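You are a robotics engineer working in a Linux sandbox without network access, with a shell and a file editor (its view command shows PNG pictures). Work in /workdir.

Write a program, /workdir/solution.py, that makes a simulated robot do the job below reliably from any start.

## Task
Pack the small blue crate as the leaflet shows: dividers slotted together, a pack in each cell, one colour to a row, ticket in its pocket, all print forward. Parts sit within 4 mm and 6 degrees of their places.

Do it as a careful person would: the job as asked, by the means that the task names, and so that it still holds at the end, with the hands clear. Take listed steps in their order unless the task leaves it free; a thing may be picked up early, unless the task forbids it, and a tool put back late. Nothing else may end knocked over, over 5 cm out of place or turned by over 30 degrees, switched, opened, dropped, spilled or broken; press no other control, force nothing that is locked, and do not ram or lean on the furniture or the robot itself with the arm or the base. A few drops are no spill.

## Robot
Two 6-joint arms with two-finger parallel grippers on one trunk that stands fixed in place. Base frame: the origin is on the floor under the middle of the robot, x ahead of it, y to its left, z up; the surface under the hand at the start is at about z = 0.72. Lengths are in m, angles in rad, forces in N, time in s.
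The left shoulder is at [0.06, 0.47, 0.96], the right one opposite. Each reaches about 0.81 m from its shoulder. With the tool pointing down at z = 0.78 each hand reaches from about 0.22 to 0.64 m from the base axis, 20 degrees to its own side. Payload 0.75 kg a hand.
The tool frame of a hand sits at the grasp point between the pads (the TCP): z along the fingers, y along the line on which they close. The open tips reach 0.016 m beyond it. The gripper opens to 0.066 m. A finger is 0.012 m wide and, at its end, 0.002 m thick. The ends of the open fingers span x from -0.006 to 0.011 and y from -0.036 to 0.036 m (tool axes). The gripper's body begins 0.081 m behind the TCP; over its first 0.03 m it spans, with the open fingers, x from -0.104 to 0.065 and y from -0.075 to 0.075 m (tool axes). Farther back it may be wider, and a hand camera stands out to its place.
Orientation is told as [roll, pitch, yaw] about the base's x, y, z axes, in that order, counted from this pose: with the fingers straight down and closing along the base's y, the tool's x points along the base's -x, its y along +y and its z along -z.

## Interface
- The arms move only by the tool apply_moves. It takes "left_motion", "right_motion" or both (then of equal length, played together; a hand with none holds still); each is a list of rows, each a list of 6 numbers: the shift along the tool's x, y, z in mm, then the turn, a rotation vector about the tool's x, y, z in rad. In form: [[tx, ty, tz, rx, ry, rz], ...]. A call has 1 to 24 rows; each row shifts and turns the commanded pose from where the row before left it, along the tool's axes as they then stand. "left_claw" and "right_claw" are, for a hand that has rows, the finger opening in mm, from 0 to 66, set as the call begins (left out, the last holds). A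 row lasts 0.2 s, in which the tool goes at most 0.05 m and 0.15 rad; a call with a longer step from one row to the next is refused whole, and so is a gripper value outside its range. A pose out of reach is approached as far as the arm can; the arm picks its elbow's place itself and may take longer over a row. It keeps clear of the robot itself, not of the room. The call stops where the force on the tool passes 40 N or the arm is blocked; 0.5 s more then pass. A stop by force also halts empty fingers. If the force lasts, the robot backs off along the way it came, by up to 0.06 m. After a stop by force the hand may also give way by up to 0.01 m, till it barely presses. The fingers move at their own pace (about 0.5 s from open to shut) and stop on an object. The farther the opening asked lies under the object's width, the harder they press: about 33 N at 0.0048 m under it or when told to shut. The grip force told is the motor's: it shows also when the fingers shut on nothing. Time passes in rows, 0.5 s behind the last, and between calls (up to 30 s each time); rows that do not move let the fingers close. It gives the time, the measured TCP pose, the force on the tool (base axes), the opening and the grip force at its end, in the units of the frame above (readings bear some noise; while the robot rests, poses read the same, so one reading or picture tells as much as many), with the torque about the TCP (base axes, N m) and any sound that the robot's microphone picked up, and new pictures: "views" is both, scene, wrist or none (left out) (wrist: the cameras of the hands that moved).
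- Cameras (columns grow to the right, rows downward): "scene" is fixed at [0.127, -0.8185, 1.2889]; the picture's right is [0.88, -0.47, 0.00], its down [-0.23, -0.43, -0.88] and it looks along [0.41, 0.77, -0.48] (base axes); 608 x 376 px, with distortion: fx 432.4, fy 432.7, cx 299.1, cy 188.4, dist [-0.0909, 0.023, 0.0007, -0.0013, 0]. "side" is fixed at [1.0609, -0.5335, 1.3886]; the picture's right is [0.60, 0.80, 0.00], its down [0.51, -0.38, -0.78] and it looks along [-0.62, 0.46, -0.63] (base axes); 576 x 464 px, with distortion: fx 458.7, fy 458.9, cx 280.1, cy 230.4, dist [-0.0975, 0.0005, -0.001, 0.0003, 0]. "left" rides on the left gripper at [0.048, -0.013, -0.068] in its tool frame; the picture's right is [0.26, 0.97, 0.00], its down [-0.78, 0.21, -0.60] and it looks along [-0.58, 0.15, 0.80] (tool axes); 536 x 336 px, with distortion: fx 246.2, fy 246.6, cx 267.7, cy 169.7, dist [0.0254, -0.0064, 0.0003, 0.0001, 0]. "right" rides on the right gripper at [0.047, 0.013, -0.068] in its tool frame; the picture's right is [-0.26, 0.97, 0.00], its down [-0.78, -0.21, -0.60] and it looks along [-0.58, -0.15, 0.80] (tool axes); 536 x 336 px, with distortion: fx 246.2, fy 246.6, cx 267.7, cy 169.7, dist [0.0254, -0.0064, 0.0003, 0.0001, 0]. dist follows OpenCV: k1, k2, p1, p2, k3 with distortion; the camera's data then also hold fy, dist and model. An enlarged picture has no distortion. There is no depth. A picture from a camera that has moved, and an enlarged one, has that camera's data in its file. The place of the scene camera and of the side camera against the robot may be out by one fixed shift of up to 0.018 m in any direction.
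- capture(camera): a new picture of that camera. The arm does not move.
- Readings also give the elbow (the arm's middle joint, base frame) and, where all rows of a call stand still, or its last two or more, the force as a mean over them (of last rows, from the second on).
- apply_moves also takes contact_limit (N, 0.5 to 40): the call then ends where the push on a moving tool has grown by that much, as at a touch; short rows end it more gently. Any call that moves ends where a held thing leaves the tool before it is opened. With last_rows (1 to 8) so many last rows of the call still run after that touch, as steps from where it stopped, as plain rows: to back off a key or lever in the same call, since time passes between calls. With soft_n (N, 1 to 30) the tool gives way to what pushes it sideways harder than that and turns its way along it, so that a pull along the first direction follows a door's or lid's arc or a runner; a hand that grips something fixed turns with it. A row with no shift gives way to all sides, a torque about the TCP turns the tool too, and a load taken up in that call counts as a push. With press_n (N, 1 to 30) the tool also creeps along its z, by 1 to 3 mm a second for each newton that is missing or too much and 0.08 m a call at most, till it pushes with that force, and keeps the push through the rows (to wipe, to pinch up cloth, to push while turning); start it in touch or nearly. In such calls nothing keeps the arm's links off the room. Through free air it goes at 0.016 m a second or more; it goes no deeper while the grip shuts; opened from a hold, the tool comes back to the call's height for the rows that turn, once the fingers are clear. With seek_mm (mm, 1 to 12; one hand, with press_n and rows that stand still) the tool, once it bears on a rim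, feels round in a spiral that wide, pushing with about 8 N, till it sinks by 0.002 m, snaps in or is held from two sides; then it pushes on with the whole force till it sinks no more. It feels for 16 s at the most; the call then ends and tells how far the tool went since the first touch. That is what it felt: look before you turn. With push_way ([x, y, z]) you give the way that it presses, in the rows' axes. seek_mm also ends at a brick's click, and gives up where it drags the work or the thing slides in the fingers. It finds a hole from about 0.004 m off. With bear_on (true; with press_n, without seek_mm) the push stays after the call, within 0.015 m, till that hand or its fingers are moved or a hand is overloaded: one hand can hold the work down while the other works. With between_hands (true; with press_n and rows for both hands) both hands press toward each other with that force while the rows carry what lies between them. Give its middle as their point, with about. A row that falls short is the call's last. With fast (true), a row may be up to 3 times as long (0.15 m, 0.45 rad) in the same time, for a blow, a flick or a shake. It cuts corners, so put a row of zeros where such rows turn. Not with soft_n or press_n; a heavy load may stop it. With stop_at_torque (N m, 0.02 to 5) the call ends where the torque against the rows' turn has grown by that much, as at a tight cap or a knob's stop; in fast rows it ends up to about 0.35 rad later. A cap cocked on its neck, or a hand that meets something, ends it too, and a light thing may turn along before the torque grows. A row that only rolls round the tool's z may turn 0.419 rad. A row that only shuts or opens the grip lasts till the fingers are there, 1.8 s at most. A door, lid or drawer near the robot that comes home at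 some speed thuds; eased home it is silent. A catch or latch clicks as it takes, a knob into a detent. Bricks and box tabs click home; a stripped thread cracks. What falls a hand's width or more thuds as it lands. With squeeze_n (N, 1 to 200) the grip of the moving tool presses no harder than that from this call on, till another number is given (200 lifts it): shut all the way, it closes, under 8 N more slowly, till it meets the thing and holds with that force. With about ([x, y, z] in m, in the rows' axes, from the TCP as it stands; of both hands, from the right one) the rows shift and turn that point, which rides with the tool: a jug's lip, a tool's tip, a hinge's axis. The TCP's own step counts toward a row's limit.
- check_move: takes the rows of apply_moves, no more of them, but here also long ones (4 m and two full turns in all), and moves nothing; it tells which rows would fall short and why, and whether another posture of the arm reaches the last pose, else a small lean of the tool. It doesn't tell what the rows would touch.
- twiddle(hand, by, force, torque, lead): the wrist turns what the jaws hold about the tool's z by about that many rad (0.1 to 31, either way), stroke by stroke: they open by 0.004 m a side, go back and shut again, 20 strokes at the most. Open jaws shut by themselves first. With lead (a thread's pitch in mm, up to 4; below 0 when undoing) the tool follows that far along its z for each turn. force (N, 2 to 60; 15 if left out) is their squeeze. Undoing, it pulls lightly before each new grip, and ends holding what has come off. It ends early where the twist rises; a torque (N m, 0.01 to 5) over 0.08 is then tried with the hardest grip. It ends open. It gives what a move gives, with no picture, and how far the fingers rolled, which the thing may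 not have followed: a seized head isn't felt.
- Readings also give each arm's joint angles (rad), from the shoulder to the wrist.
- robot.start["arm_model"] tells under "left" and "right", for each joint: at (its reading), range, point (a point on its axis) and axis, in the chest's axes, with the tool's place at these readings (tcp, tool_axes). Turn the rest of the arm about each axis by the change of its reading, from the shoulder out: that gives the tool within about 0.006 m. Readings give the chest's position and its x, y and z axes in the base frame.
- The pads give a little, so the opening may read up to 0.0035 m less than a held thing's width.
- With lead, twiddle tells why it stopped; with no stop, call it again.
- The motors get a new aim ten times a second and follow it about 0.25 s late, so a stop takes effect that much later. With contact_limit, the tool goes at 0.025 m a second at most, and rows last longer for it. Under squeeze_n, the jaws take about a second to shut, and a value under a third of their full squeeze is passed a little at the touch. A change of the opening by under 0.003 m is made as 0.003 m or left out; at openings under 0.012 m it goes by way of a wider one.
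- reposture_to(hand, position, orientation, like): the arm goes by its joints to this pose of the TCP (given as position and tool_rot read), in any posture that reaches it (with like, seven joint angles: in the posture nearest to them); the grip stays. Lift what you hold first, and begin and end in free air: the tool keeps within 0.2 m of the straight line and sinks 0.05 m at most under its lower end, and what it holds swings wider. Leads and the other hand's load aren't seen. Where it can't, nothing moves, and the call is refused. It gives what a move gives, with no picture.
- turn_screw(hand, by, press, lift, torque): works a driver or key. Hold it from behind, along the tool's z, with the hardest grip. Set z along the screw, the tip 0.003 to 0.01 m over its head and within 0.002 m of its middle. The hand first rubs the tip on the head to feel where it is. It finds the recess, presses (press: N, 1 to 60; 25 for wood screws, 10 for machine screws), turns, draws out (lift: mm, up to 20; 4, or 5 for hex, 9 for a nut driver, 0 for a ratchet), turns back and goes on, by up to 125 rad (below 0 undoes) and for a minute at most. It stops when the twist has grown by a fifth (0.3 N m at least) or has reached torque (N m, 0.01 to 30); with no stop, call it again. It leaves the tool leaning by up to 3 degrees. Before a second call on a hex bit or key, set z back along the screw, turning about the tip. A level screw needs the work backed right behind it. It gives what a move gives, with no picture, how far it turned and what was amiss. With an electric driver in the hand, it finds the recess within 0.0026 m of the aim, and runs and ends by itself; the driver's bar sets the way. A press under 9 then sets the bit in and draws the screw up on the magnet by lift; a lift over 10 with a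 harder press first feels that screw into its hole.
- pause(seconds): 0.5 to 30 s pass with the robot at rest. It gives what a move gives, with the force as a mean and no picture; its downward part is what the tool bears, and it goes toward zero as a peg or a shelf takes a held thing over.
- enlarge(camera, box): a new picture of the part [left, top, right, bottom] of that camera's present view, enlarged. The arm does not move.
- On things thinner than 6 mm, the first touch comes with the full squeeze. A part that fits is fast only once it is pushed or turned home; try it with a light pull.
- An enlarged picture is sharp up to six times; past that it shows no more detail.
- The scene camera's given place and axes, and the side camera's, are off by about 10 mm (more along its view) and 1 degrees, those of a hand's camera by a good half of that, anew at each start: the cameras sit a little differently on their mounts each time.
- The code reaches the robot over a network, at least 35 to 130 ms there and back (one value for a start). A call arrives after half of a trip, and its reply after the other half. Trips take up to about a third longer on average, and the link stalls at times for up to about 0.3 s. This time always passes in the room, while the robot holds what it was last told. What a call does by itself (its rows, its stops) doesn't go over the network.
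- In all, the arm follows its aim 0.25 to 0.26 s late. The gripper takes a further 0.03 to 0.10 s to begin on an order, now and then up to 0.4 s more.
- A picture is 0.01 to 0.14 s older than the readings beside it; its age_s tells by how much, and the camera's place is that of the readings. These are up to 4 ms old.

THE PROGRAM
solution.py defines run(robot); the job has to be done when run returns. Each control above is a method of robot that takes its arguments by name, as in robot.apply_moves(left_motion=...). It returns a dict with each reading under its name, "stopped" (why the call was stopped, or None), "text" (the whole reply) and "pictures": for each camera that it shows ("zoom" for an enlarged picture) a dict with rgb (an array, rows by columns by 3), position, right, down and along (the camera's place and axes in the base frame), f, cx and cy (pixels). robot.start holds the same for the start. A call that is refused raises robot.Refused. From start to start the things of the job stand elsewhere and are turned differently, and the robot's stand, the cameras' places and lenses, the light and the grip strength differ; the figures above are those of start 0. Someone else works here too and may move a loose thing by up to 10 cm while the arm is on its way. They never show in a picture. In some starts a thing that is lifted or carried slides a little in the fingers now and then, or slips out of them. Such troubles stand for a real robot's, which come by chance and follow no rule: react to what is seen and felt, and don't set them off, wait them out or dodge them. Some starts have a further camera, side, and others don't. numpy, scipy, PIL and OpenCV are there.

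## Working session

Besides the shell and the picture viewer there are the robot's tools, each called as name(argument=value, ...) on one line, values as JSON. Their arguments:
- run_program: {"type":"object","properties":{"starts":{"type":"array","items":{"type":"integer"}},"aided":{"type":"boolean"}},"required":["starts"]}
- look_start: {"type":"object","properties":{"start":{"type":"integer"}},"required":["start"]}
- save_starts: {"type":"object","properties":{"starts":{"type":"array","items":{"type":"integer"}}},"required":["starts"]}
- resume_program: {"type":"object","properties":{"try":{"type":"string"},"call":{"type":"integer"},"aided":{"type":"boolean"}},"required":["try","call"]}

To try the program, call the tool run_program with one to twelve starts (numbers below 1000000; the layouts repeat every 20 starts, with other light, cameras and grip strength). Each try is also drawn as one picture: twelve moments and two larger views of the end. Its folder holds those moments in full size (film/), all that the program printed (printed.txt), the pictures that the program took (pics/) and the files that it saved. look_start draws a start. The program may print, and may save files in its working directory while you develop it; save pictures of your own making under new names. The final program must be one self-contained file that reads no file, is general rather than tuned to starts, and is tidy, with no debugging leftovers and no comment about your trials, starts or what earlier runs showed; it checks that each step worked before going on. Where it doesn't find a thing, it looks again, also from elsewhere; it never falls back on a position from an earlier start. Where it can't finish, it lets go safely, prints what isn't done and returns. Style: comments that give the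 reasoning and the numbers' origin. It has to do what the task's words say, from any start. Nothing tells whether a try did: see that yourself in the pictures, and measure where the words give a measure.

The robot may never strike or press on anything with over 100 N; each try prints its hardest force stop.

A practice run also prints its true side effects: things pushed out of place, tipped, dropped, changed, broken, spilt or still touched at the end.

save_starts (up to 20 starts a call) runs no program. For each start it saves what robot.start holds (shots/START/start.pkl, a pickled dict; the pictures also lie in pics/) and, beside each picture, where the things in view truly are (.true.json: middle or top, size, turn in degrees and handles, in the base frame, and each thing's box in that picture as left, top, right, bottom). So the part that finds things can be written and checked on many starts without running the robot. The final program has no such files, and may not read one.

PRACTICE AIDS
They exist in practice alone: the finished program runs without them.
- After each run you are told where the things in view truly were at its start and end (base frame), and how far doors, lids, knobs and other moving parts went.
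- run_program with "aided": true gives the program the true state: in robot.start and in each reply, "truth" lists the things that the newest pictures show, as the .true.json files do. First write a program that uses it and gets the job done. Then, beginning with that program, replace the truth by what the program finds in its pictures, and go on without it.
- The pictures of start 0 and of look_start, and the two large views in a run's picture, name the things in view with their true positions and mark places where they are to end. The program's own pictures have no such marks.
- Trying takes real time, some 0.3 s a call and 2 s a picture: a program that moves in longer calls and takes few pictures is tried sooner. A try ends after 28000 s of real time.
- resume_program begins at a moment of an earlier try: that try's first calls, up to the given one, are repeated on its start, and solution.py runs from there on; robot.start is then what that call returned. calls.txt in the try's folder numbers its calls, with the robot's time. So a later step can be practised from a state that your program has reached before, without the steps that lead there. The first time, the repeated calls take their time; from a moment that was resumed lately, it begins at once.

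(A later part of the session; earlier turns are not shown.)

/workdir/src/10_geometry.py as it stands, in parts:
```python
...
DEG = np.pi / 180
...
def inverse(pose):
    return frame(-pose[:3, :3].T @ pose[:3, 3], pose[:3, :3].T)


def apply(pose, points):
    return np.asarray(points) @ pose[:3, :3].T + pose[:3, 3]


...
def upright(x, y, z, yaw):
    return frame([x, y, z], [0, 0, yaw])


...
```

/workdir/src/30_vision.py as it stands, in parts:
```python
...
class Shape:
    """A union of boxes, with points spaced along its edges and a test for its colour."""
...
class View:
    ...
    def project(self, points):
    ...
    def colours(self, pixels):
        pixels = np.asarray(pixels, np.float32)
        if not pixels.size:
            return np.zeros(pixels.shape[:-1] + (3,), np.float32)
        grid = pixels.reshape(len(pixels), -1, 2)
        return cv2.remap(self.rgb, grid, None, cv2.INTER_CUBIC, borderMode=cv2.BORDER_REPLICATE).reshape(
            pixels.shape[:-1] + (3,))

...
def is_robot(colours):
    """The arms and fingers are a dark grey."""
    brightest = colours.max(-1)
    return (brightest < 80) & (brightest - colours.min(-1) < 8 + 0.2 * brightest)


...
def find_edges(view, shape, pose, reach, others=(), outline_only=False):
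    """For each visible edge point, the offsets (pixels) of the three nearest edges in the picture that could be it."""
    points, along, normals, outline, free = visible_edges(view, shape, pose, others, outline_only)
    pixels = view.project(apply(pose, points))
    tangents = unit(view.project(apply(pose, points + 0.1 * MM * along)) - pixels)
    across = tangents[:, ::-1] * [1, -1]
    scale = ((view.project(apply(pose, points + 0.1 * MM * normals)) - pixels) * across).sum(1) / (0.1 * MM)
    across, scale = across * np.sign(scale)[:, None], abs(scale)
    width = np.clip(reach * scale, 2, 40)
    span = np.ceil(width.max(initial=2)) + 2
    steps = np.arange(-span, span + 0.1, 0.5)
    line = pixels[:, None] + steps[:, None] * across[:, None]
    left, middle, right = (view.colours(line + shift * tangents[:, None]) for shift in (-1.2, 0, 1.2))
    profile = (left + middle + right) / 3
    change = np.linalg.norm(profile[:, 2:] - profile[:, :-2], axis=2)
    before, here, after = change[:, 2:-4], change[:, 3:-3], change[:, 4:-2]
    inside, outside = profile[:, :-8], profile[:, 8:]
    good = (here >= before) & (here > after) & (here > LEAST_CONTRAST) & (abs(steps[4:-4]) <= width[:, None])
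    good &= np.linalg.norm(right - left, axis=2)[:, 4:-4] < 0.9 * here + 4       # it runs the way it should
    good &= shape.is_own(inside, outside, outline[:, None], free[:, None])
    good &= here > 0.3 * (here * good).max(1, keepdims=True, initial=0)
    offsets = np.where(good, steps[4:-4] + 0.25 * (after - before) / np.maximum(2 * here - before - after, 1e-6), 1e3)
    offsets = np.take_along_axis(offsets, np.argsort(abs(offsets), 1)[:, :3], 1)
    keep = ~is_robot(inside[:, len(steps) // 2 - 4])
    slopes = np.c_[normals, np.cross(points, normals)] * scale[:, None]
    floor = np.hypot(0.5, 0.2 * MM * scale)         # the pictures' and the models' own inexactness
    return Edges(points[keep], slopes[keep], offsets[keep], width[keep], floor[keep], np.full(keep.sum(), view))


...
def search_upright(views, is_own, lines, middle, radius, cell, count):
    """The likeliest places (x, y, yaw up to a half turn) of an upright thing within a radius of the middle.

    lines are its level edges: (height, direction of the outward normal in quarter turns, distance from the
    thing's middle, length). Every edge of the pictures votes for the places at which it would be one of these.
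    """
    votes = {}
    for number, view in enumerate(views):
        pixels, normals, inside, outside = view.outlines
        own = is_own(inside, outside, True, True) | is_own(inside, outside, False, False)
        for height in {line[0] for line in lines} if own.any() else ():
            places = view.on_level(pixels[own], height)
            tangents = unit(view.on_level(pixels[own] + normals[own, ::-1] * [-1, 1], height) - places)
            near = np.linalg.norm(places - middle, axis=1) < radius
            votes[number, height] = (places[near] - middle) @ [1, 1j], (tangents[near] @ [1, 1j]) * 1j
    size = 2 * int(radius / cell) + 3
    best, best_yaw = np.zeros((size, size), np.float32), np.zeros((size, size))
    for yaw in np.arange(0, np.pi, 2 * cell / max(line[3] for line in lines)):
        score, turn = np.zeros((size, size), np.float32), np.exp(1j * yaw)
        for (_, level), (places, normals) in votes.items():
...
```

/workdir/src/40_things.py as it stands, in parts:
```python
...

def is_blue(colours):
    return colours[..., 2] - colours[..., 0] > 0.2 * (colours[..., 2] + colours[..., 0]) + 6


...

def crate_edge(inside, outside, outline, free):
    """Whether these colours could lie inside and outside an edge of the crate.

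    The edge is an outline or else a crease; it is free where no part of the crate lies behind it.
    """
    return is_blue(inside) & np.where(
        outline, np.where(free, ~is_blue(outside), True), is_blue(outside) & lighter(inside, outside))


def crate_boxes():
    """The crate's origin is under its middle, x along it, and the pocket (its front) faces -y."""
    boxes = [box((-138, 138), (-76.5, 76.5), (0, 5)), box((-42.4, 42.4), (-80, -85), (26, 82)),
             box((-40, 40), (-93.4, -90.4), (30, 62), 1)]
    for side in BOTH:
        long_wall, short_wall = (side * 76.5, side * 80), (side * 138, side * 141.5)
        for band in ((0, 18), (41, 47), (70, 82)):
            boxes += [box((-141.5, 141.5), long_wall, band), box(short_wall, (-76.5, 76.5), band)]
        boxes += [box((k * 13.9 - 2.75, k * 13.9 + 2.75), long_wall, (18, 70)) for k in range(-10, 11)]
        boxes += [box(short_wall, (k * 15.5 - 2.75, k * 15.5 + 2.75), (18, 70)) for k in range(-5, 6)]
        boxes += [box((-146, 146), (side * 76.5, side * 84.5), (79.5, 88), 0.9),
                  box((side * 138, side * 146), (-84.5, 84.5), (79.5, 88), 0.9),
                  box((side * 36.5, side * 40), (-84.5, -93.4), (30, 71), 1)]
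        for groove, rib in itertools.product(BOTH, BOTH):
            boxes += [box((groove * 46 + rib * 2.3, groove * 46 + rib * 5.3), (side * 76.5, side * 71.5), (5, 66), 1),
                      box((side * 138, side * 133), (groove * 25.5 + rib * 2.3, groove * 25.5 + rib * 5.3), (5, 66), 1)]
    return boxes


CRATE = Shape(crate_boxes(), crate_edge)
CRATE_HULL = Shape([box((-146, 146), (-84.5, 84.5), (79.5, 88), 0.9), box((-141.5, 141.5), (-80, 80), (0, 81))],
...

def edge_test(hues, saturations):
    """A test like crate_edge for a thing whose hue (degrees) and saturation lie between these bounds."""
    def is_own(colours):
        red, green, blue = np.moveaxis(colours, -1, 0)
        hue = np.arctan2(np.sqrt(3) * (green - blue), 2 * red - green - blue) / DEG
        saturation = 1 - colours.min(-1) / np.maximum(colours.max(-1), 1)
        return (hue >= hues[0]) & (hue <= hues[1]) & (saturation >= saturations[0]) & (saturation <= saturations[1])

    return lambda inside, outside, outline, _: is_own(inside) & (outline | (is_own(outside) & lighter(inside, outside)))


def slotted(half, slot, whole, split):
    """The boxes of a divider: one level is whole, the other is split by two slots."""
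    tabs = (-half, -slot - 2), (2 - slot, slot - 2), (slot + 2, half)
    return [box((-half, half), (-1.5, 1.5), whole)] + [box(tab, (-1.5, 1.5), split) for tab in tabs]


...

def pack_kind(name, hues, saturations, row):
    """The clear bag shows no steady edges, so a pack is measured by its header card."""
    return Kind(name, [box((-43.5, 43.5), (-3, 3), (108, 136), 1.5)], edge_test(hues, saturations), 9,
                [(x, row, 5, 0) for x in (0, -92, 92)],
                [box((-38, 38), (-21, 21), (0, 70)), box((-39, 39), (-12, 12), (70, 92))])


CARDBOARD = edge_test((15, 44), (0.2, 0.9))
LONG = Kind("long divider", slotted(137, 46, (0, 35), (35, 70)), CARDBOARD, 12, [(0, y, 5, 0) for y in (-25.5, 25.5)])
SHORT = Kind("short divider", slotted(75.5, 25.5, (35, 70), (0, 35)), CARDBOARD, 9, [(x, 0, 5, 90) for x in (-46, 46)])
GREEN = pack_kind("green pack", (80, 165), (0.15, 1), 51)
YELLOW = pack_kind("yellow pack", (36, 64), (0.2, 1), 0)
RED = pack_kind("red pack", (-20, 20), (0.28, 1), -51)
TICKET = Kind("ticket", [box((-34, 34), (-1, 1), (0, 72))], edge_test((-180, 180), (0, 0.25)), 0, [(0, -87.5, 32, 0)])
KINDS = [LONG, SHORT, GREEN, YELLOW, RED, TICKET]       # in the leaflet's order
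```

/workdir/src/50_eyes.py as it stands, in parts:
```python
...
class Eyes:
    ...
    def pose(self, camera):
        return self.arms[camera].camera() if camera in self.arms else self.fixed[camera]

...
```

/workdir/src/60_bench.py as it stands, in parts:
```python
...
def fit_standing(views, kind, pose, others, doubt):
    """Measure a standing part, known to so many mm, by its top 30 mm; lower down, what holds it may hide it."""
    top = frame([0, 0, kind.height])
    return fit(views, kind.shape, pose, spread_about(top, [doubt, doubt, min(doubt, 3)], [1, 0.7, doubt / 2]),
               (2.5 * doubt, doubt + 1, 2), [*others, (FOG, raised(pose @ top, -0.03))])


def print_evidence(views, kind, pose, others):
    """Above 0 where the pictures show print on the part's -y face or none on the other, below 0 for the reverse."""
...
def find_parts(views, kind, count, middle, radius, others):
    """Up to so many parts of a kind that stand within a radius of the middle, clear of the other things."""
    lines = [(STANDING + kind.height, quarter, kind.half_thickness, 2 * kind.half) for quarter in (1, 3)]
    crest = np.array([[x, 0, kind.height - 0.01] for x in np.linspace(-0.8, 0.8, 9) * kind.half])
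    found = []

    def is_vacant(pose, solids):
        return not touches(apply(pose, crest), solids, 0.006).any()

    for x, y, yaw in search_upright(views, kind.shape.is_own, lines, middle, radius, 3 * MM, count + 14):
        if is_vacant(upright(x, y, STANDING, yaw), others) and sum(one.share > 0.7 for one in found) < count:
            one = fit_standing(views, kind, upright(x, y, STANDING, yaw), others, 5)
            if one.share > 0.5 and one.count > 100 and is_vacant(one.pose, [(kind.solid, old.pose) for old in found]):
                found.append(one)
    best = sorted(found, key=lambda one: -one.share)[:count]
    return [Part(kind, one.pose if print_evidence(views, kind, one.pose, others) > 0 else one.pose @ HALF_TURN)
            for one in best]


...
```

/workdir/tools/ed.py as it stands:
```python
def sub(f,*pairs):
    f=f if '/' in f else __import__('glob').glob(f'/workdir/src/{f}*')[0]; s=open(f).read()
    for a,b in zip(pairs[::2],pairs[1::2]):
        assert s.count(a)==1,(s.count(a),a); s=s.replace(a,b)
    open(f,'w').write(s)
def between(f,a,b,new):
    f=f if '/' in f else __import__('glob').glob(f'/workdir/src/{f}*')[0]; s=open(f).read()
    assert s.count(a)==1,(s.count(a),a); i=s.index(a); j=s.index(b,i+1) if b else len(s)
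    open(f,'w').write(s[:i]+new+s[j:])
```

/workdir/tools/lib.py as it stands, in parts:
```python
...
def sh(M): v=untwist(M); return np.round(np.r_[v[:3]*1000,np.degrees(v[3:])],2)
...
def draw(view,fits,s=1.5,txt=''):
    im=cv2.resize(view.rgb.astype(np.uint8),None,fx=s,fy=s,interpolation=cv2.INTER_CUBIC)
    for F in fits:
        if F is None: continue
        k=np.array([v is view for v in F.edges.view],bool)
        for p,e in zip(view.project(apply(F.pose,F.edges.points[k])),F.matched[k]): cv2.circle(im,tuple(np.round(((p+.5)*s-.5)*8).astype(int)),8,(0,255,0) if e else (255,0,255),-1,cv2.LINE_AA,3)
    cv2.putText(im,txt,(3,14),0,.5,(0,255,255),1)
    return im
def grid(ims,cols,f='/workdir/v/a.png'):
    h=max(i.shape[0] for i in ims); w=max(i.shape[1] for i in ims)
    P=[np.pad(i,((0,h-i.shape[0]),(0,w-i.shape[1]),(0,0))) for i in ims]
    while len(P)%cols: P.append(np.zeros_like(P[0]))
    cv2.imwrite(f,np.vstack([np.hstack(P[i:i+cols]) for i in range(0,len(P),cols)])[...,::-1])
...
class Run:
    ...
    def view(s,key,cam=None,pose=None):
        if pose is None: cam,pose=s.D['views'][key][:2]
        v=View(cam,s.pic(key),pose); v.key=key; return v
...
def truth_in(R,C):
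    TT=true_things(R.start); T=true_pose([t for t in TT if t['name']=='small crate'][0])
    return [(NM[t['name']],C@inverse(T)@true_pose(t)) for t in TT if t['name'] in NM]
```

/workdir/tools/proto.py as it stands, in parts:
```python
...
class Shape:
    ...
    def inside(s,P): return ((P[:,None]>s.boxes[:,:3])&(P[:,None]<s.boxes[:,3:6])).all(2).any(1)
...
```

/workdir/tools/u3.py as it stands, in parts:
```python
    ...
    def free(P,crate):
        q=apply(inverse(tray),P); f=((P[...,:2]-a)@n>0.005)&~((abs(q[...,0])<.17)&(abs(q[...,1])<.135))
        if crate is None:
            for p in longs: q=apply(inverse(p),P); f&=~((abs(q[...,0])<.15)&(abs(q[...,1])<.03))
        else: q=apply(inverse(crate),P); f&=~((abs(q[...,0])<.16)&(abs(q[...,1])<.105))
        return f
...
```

View /workdir/v/a.png

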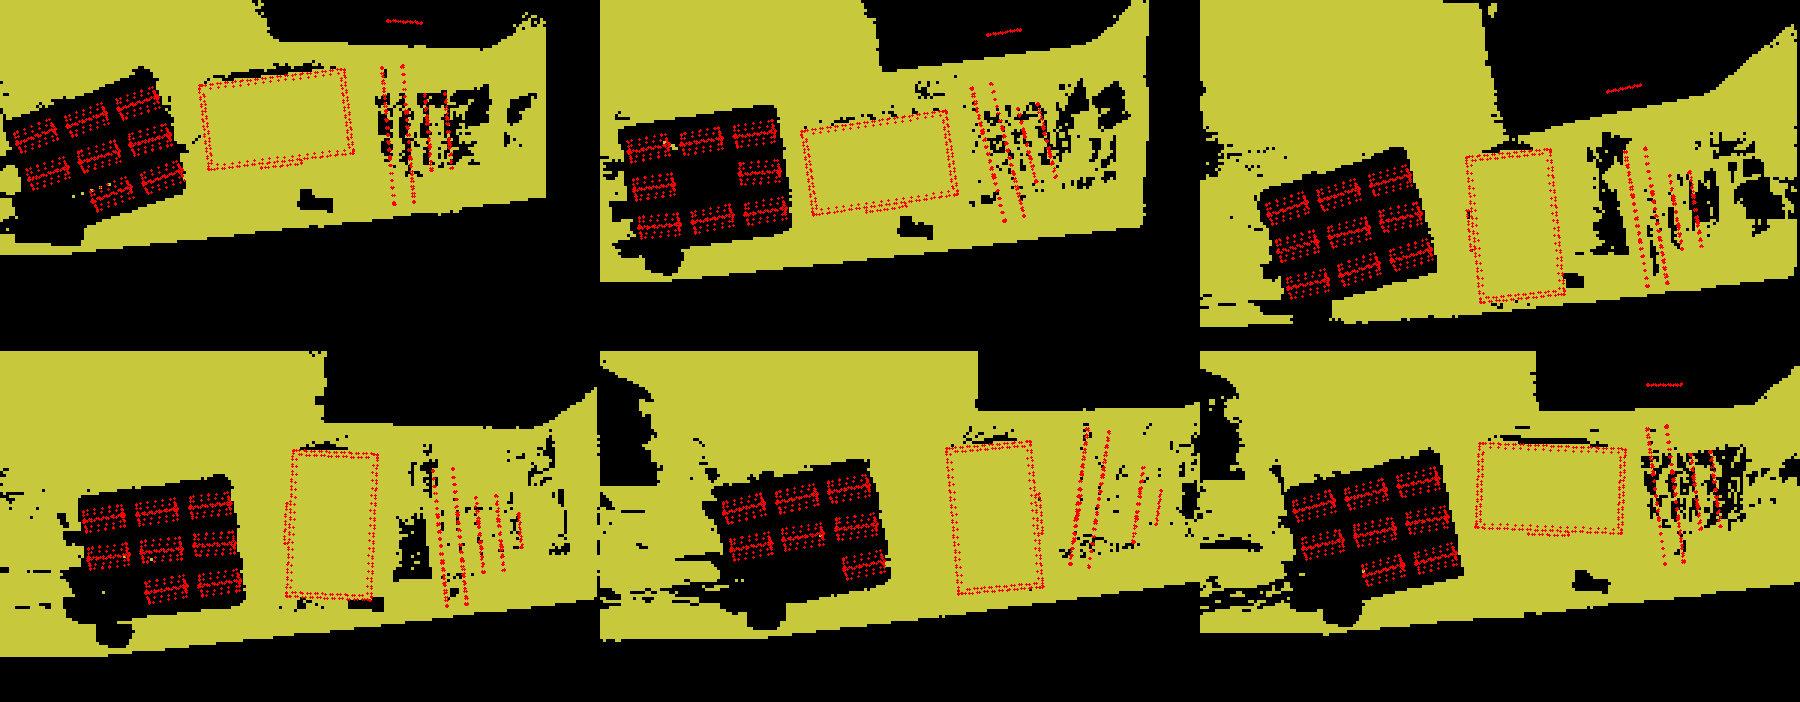

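```bash
cd /workdir/tools; python - <<'E'
from ed import *
sub('30',"    keep = ~is_robot(inside[:, len(steps) // 2 - 4])","    keep = ~is_robot(profile[:, len(steps) // 2 + np.array([-4, 4])]).any(1)",
"    good &= shape.is_own(inside, outside, outline[:, None], free[:, None])","    good &= shape.is_own(inside, outside, outline[:, None], free[:, None]) & ~is_robot(outside)",
"""        own = is_own(inside, outside, True, True) | is_own(inside, outside, False, False)
""","""        own = is_own(inside, outside, True, True) | is_own(inside, outside, False, False)
        own &= ~is_robot(inside) & ~is_robot(outside)
""")
between('40','def is_blue','def crate_boxes','''def colour_test(hues, saturations):
    """A test whether the hue (degrees) and the saturation of colours lie between these bounds."""
    def test(colours):
        red, green, blue = np.moveaxis(colours, -1, 0)
        hue = np.arctan2(np.sqrt(3) * (green - blue), 2 * red - green - blue) / DEG
        saturation = 1 - colours.min(-1) / np.maximum(colours.max(-1), 1)
        return (hue >= hues[0]) & (hue <= hues[1]) & (saturation >= saturations[0]) & (saturation <= saturations[1])
    return test


def is_blue(colours):
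    return colours[..., 2] - colours[..., 0] > 0.2 * (colours[..., 2] + colours[..., 0]) + 6


def edge_test(is_own, stands_out):
    """A test whether colours could lie inside and outside an edge of a thing.

    An edge is an outline or else a crease; it is free where no part of the thing lies behind it. A thing stands
    out if little round it has its colour.
    """
    def test(inside, outside, outline, free):
        beyond = is_own(outside)
        return is_own(inside) & np.where(
            outline, ~(beyond & free & stands_out), beyond & (inside.sum(-1) > 1.15 * outside.sum(-1)))
    return test


''')
between('40','def edge_test(hues','def slotted','')
sub('40',"CRATE = Shape(crate_boxes(), crate_edge)","CRATE = Shape(crate_boxes(), edge_test(is_blue, True))","                   crate_edge)","                   CRATE.is_own)",
"def pack_kind(name, hues, saturations, row):","def pack_kind(name, is_own, row):","edge_test(hues, saturations), 9,","edge_test(is_own, False), 9,",
"edge_test((15, 44), (0.2, 0.9))","edge_test(colour_test((15, 44), (0.2, 1)), False)",
'(80, 165), (0.15, 1)','colour_test((75, 170), (0.12, 1))','(36, 64), (0.2, 1)','colour_test((36, 64), (0.2, 1))','(-20, 20), (0.28, 1)','colour_test((-20, 22), (0.25, 1))',
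'edge_test((-180, 180), (0, 0.25)), 0, [','edge_test(colour_test((-180, 180), (0, 0.25)), True), -4,\n              [')
sub('50','crate_edge','CRATE.is_own')
sub('60','''            one = fit_standing(views, kind, upright(x, y, STANDING, yaw), others, 5)
''','''            near = [view for view in views if np.linalg.norm(view.pose[:2, 3] - [x, y]) < 0.4] or views
            one = fit_standing(near, kind, upright(x, y, STANDING, yaw), others, 5)
''')
E
cd ..; python tools/u5.py 011_start3 011_start11 011_start12 011_start15 011_start5 011_start0 | cut -c1-150
```

```text
011_start3
   long divider 2 0.71/555* 0.86/453* | print 
   short divider 2 0.82/398* 0.81/359* | print 
   green pack 2 0.90/262* 0.84/246* 0.41/123 0.89/97* 0.22/82 0.34/97 0.36/63 0.33/39 0.08/8 0.64/25 0.13/34 0.05/16 0.13/46 0.18/13 0.28/30 0.05/14 0
   yellow pack 3 0.93/287* 0.88/238* 0.93/230* | print [3.0, 1.4, 1.5]
   red pack 3 0.77/299* 0.88/174* 0.90/185* | print [1.7, 0.4, 1.5]
   ticket 1 0.62/116* 0.27/28 0.27/14 0.04/2 0.29/20 0.34/28 0.32/41 0.12/25 0.52/28 0.19/15 0.00/0 0.24/15 0.29/33 0.13/21 | print [-2.1]
   10 2
011_start11
   long divider 2 0.75/495* 0.71/615* | print 
   short divider 2 0.83/353* 0.77/289* | print 
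   green pack 3 0.77/233* 0.89/270* 0.72/209* | print [0.8, 1.0, 1.6]
   yellow pack 3 0.90/273* 0.82/244* 0.89/235* | print [1.2, 2.5, 1.4]
   red pack 3 0.82/296* 0.90/318* 0.85/232* | print [1.0, 1.0, 1.6]
   ticket 0 0.20/33 0.50/110* 0.27/28 0.20/10 0.20/31 0.54/25 0.00/0 0.04/4 0.00/0 0.00/0 | print []
   9 1
011_start12
   long divider 1 0.74/613* 0.47/380* 0.38/319 0.50/280 0.34/198 0.31/205 0.23/183 0.29/242 0.24/149 0.24/112 0.21/197 0.25/123 0.30/193 0.25/150 0.27
   short divider 2 0.71/345* 0.64/309 0.63/227* 0.51/152 0.59/193 0.36/169 0.28/127 0.33/147 0.30/109 0.28/144 0.30/127 0.26/83 | print 
   green pack 3 0.81/263* 0.84/223* 0.77/241* | print [0.4, 2.6, 0.3]
   yellow pack 3 0.79/213* 0.74/224* 0.22/85 0.82/150* | print [1.3, 1.2, 1.4]
   red pack 3 0.82/290* 0.80/256* 0.63/172* 0.38/67 0.08/14 0.37/132* 0.08/20 0.10/39 0.13/54 0.00/0 0.21/76 0.00/0 | print [1.0, 1.6, 1.3]
   ticket 0 0.16/23 0.23/15 0.23/41 0.12/8 0.15/26 0.61/83* 0.32/42 0.17/19 0.16/23 0.04/3 0.05/9 0.15/23 | print []
   12 1
011_start15
   long divider 2 0.84/563* 0.84/394* | print 
   short divider 2 0.84/415* 0.83/381* | print 
   green pack 3 0.80/280* 0.80/215* 0.75/221* | print [1.6, 1.5, 0.2]
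   yellow pack 3 0.81/166* 0.83/255* 0.84/182* | print [1.4, 1.5, 1.1]
   red pack 3 0.82/311* 0.83/253* 0.84/220* | print [1.2, 0.9, 1.6]
   ticket 1 0.61/112* 0.26/44 0.15/10 0.00/0 0.28/19 0.30/24 0.21/35 0.00/0 0.30/38 0.05/5 0.00/0 | print [1.5]
   11 2
011_start5
   long divider 2 0.83/433* 0.75/434* | print 
   short divider 2 0.81/360* 0.79/321* | print 
   green pack 3 0.74/244* 0.68/190* 0.70/197* 0.25/73 0.35/113 0.27/85 0.27/55 0.19/56 0.24/44 0.04/4 0.10/19 0.10/10 0.00/0 0.14/14 0.11/30 0.07/14 0
   yellow pack 3 0.64/253* 0.72/217* 0.70/176* 0.30/114 0.20/62 0.20/80 0.26/56 0.13/32 0.26/72 0.36/95 0.16/59 0.21/47 0.47/106 0.23/66 0.15/51 0.22/
   red pack 3 0.60/186* 0.63/234* 0.67/139* 0.35/92 0.20/56 0.21/66 0.10/33 0.03/9 0.17/17 0.00/0 0.00/0 0.07/3 0.16/16 | print [1.8, 1.9, 1.3]
   ticket 1 0.71/178* | print [1.9]
   12 2
011_start0
   long divider 2 0.81/585* 0.84/430* | print 
   short divider 2 0.87/414* 0.87/440* | print 
   green pack 3 0.77/224* 0.87/234* 0.29/89 0.29/68 0.85/110* | print [1.0, 0.5, 1.6]
   yellow pack 3 0.92/271* 0.92/248* 0.93/177* | print [1.2, 2.4, 1.5]
   red pack 3 0.89/324* 0.83/249* 0.88/108* | print [1.3, 0.3, 1.2]
   ticket 0 0.06/4 0.44/78* 0.25/10 0.23/27 0.00/0 0.22/15 0.00/0 0.16/23 0.00/0 0.01/1 0.08/14 0.00/0 0.00/0 0.00/0 | print []
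   10 2
```

```bash
cd /workdir; cat > tools/u6.py <<'E'
from lib import *
ims=[]
for nm,k,j in(('011_start12',LONG,0),('011_start0',TICKET,0),('011_start3',TICKET,0),('011_start11',TICKET,0)):
    R=Run(nm); C=R.D['crate']; T=truth_in(R,C); views=[R.view(k) for k in R.D['right']]
    p=[q for kk,q in T if kk is k][j]; oth=[(kk.solid,q) for kk,q in T if q is not p]
    F=fit_standing(views,k,p,oth if k is TICKET else [],5); print(sh(inverse(p)@F.pose),F.share,[print_evidence([v],k,F.pose,oth) for v in views])
    for v in views:
        s=1.5 if k is LONG else 4; im=np.pad(draw(v,[F],s),((300,300),(300,300),(0,0))); c=(np.clip(v.project(apply(p,[0,0,.06])),0,v.size)*s+300).astype(int); ims.append(im[c[1]-150:c[1]+150,c[0]-200:c[0]+200])
grid(ims,4)
E
python tools/u6.py
```

```text
[-1.62 -1.8  -3.69  0.37 -0.08 -0.19] 0.4784263959390863 [0, 0, np.float64(0.016175131031723085), np.float64(0.004711859259775673)]
[-0.84 -1.16  1.21 -0.06  0.01 -0.59] 0.40718562874251496 [np.float64(-0.00505879775504659), 0, np.float64(0.010411267444116534), 0]
[ 1.4  -1.56  0.28  0.27 -0.06  0.1 ] 0.5666666666666667 [np.float64(0.004680506845920834), 0, 0, 0]
[-0.84 -0.62  0.06  0.34 -0.04 -0.  ] 0.5047169811320755 [np.float64(0.006212241484294811), 0, np.float64(0.006336319286627219), 0]
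```

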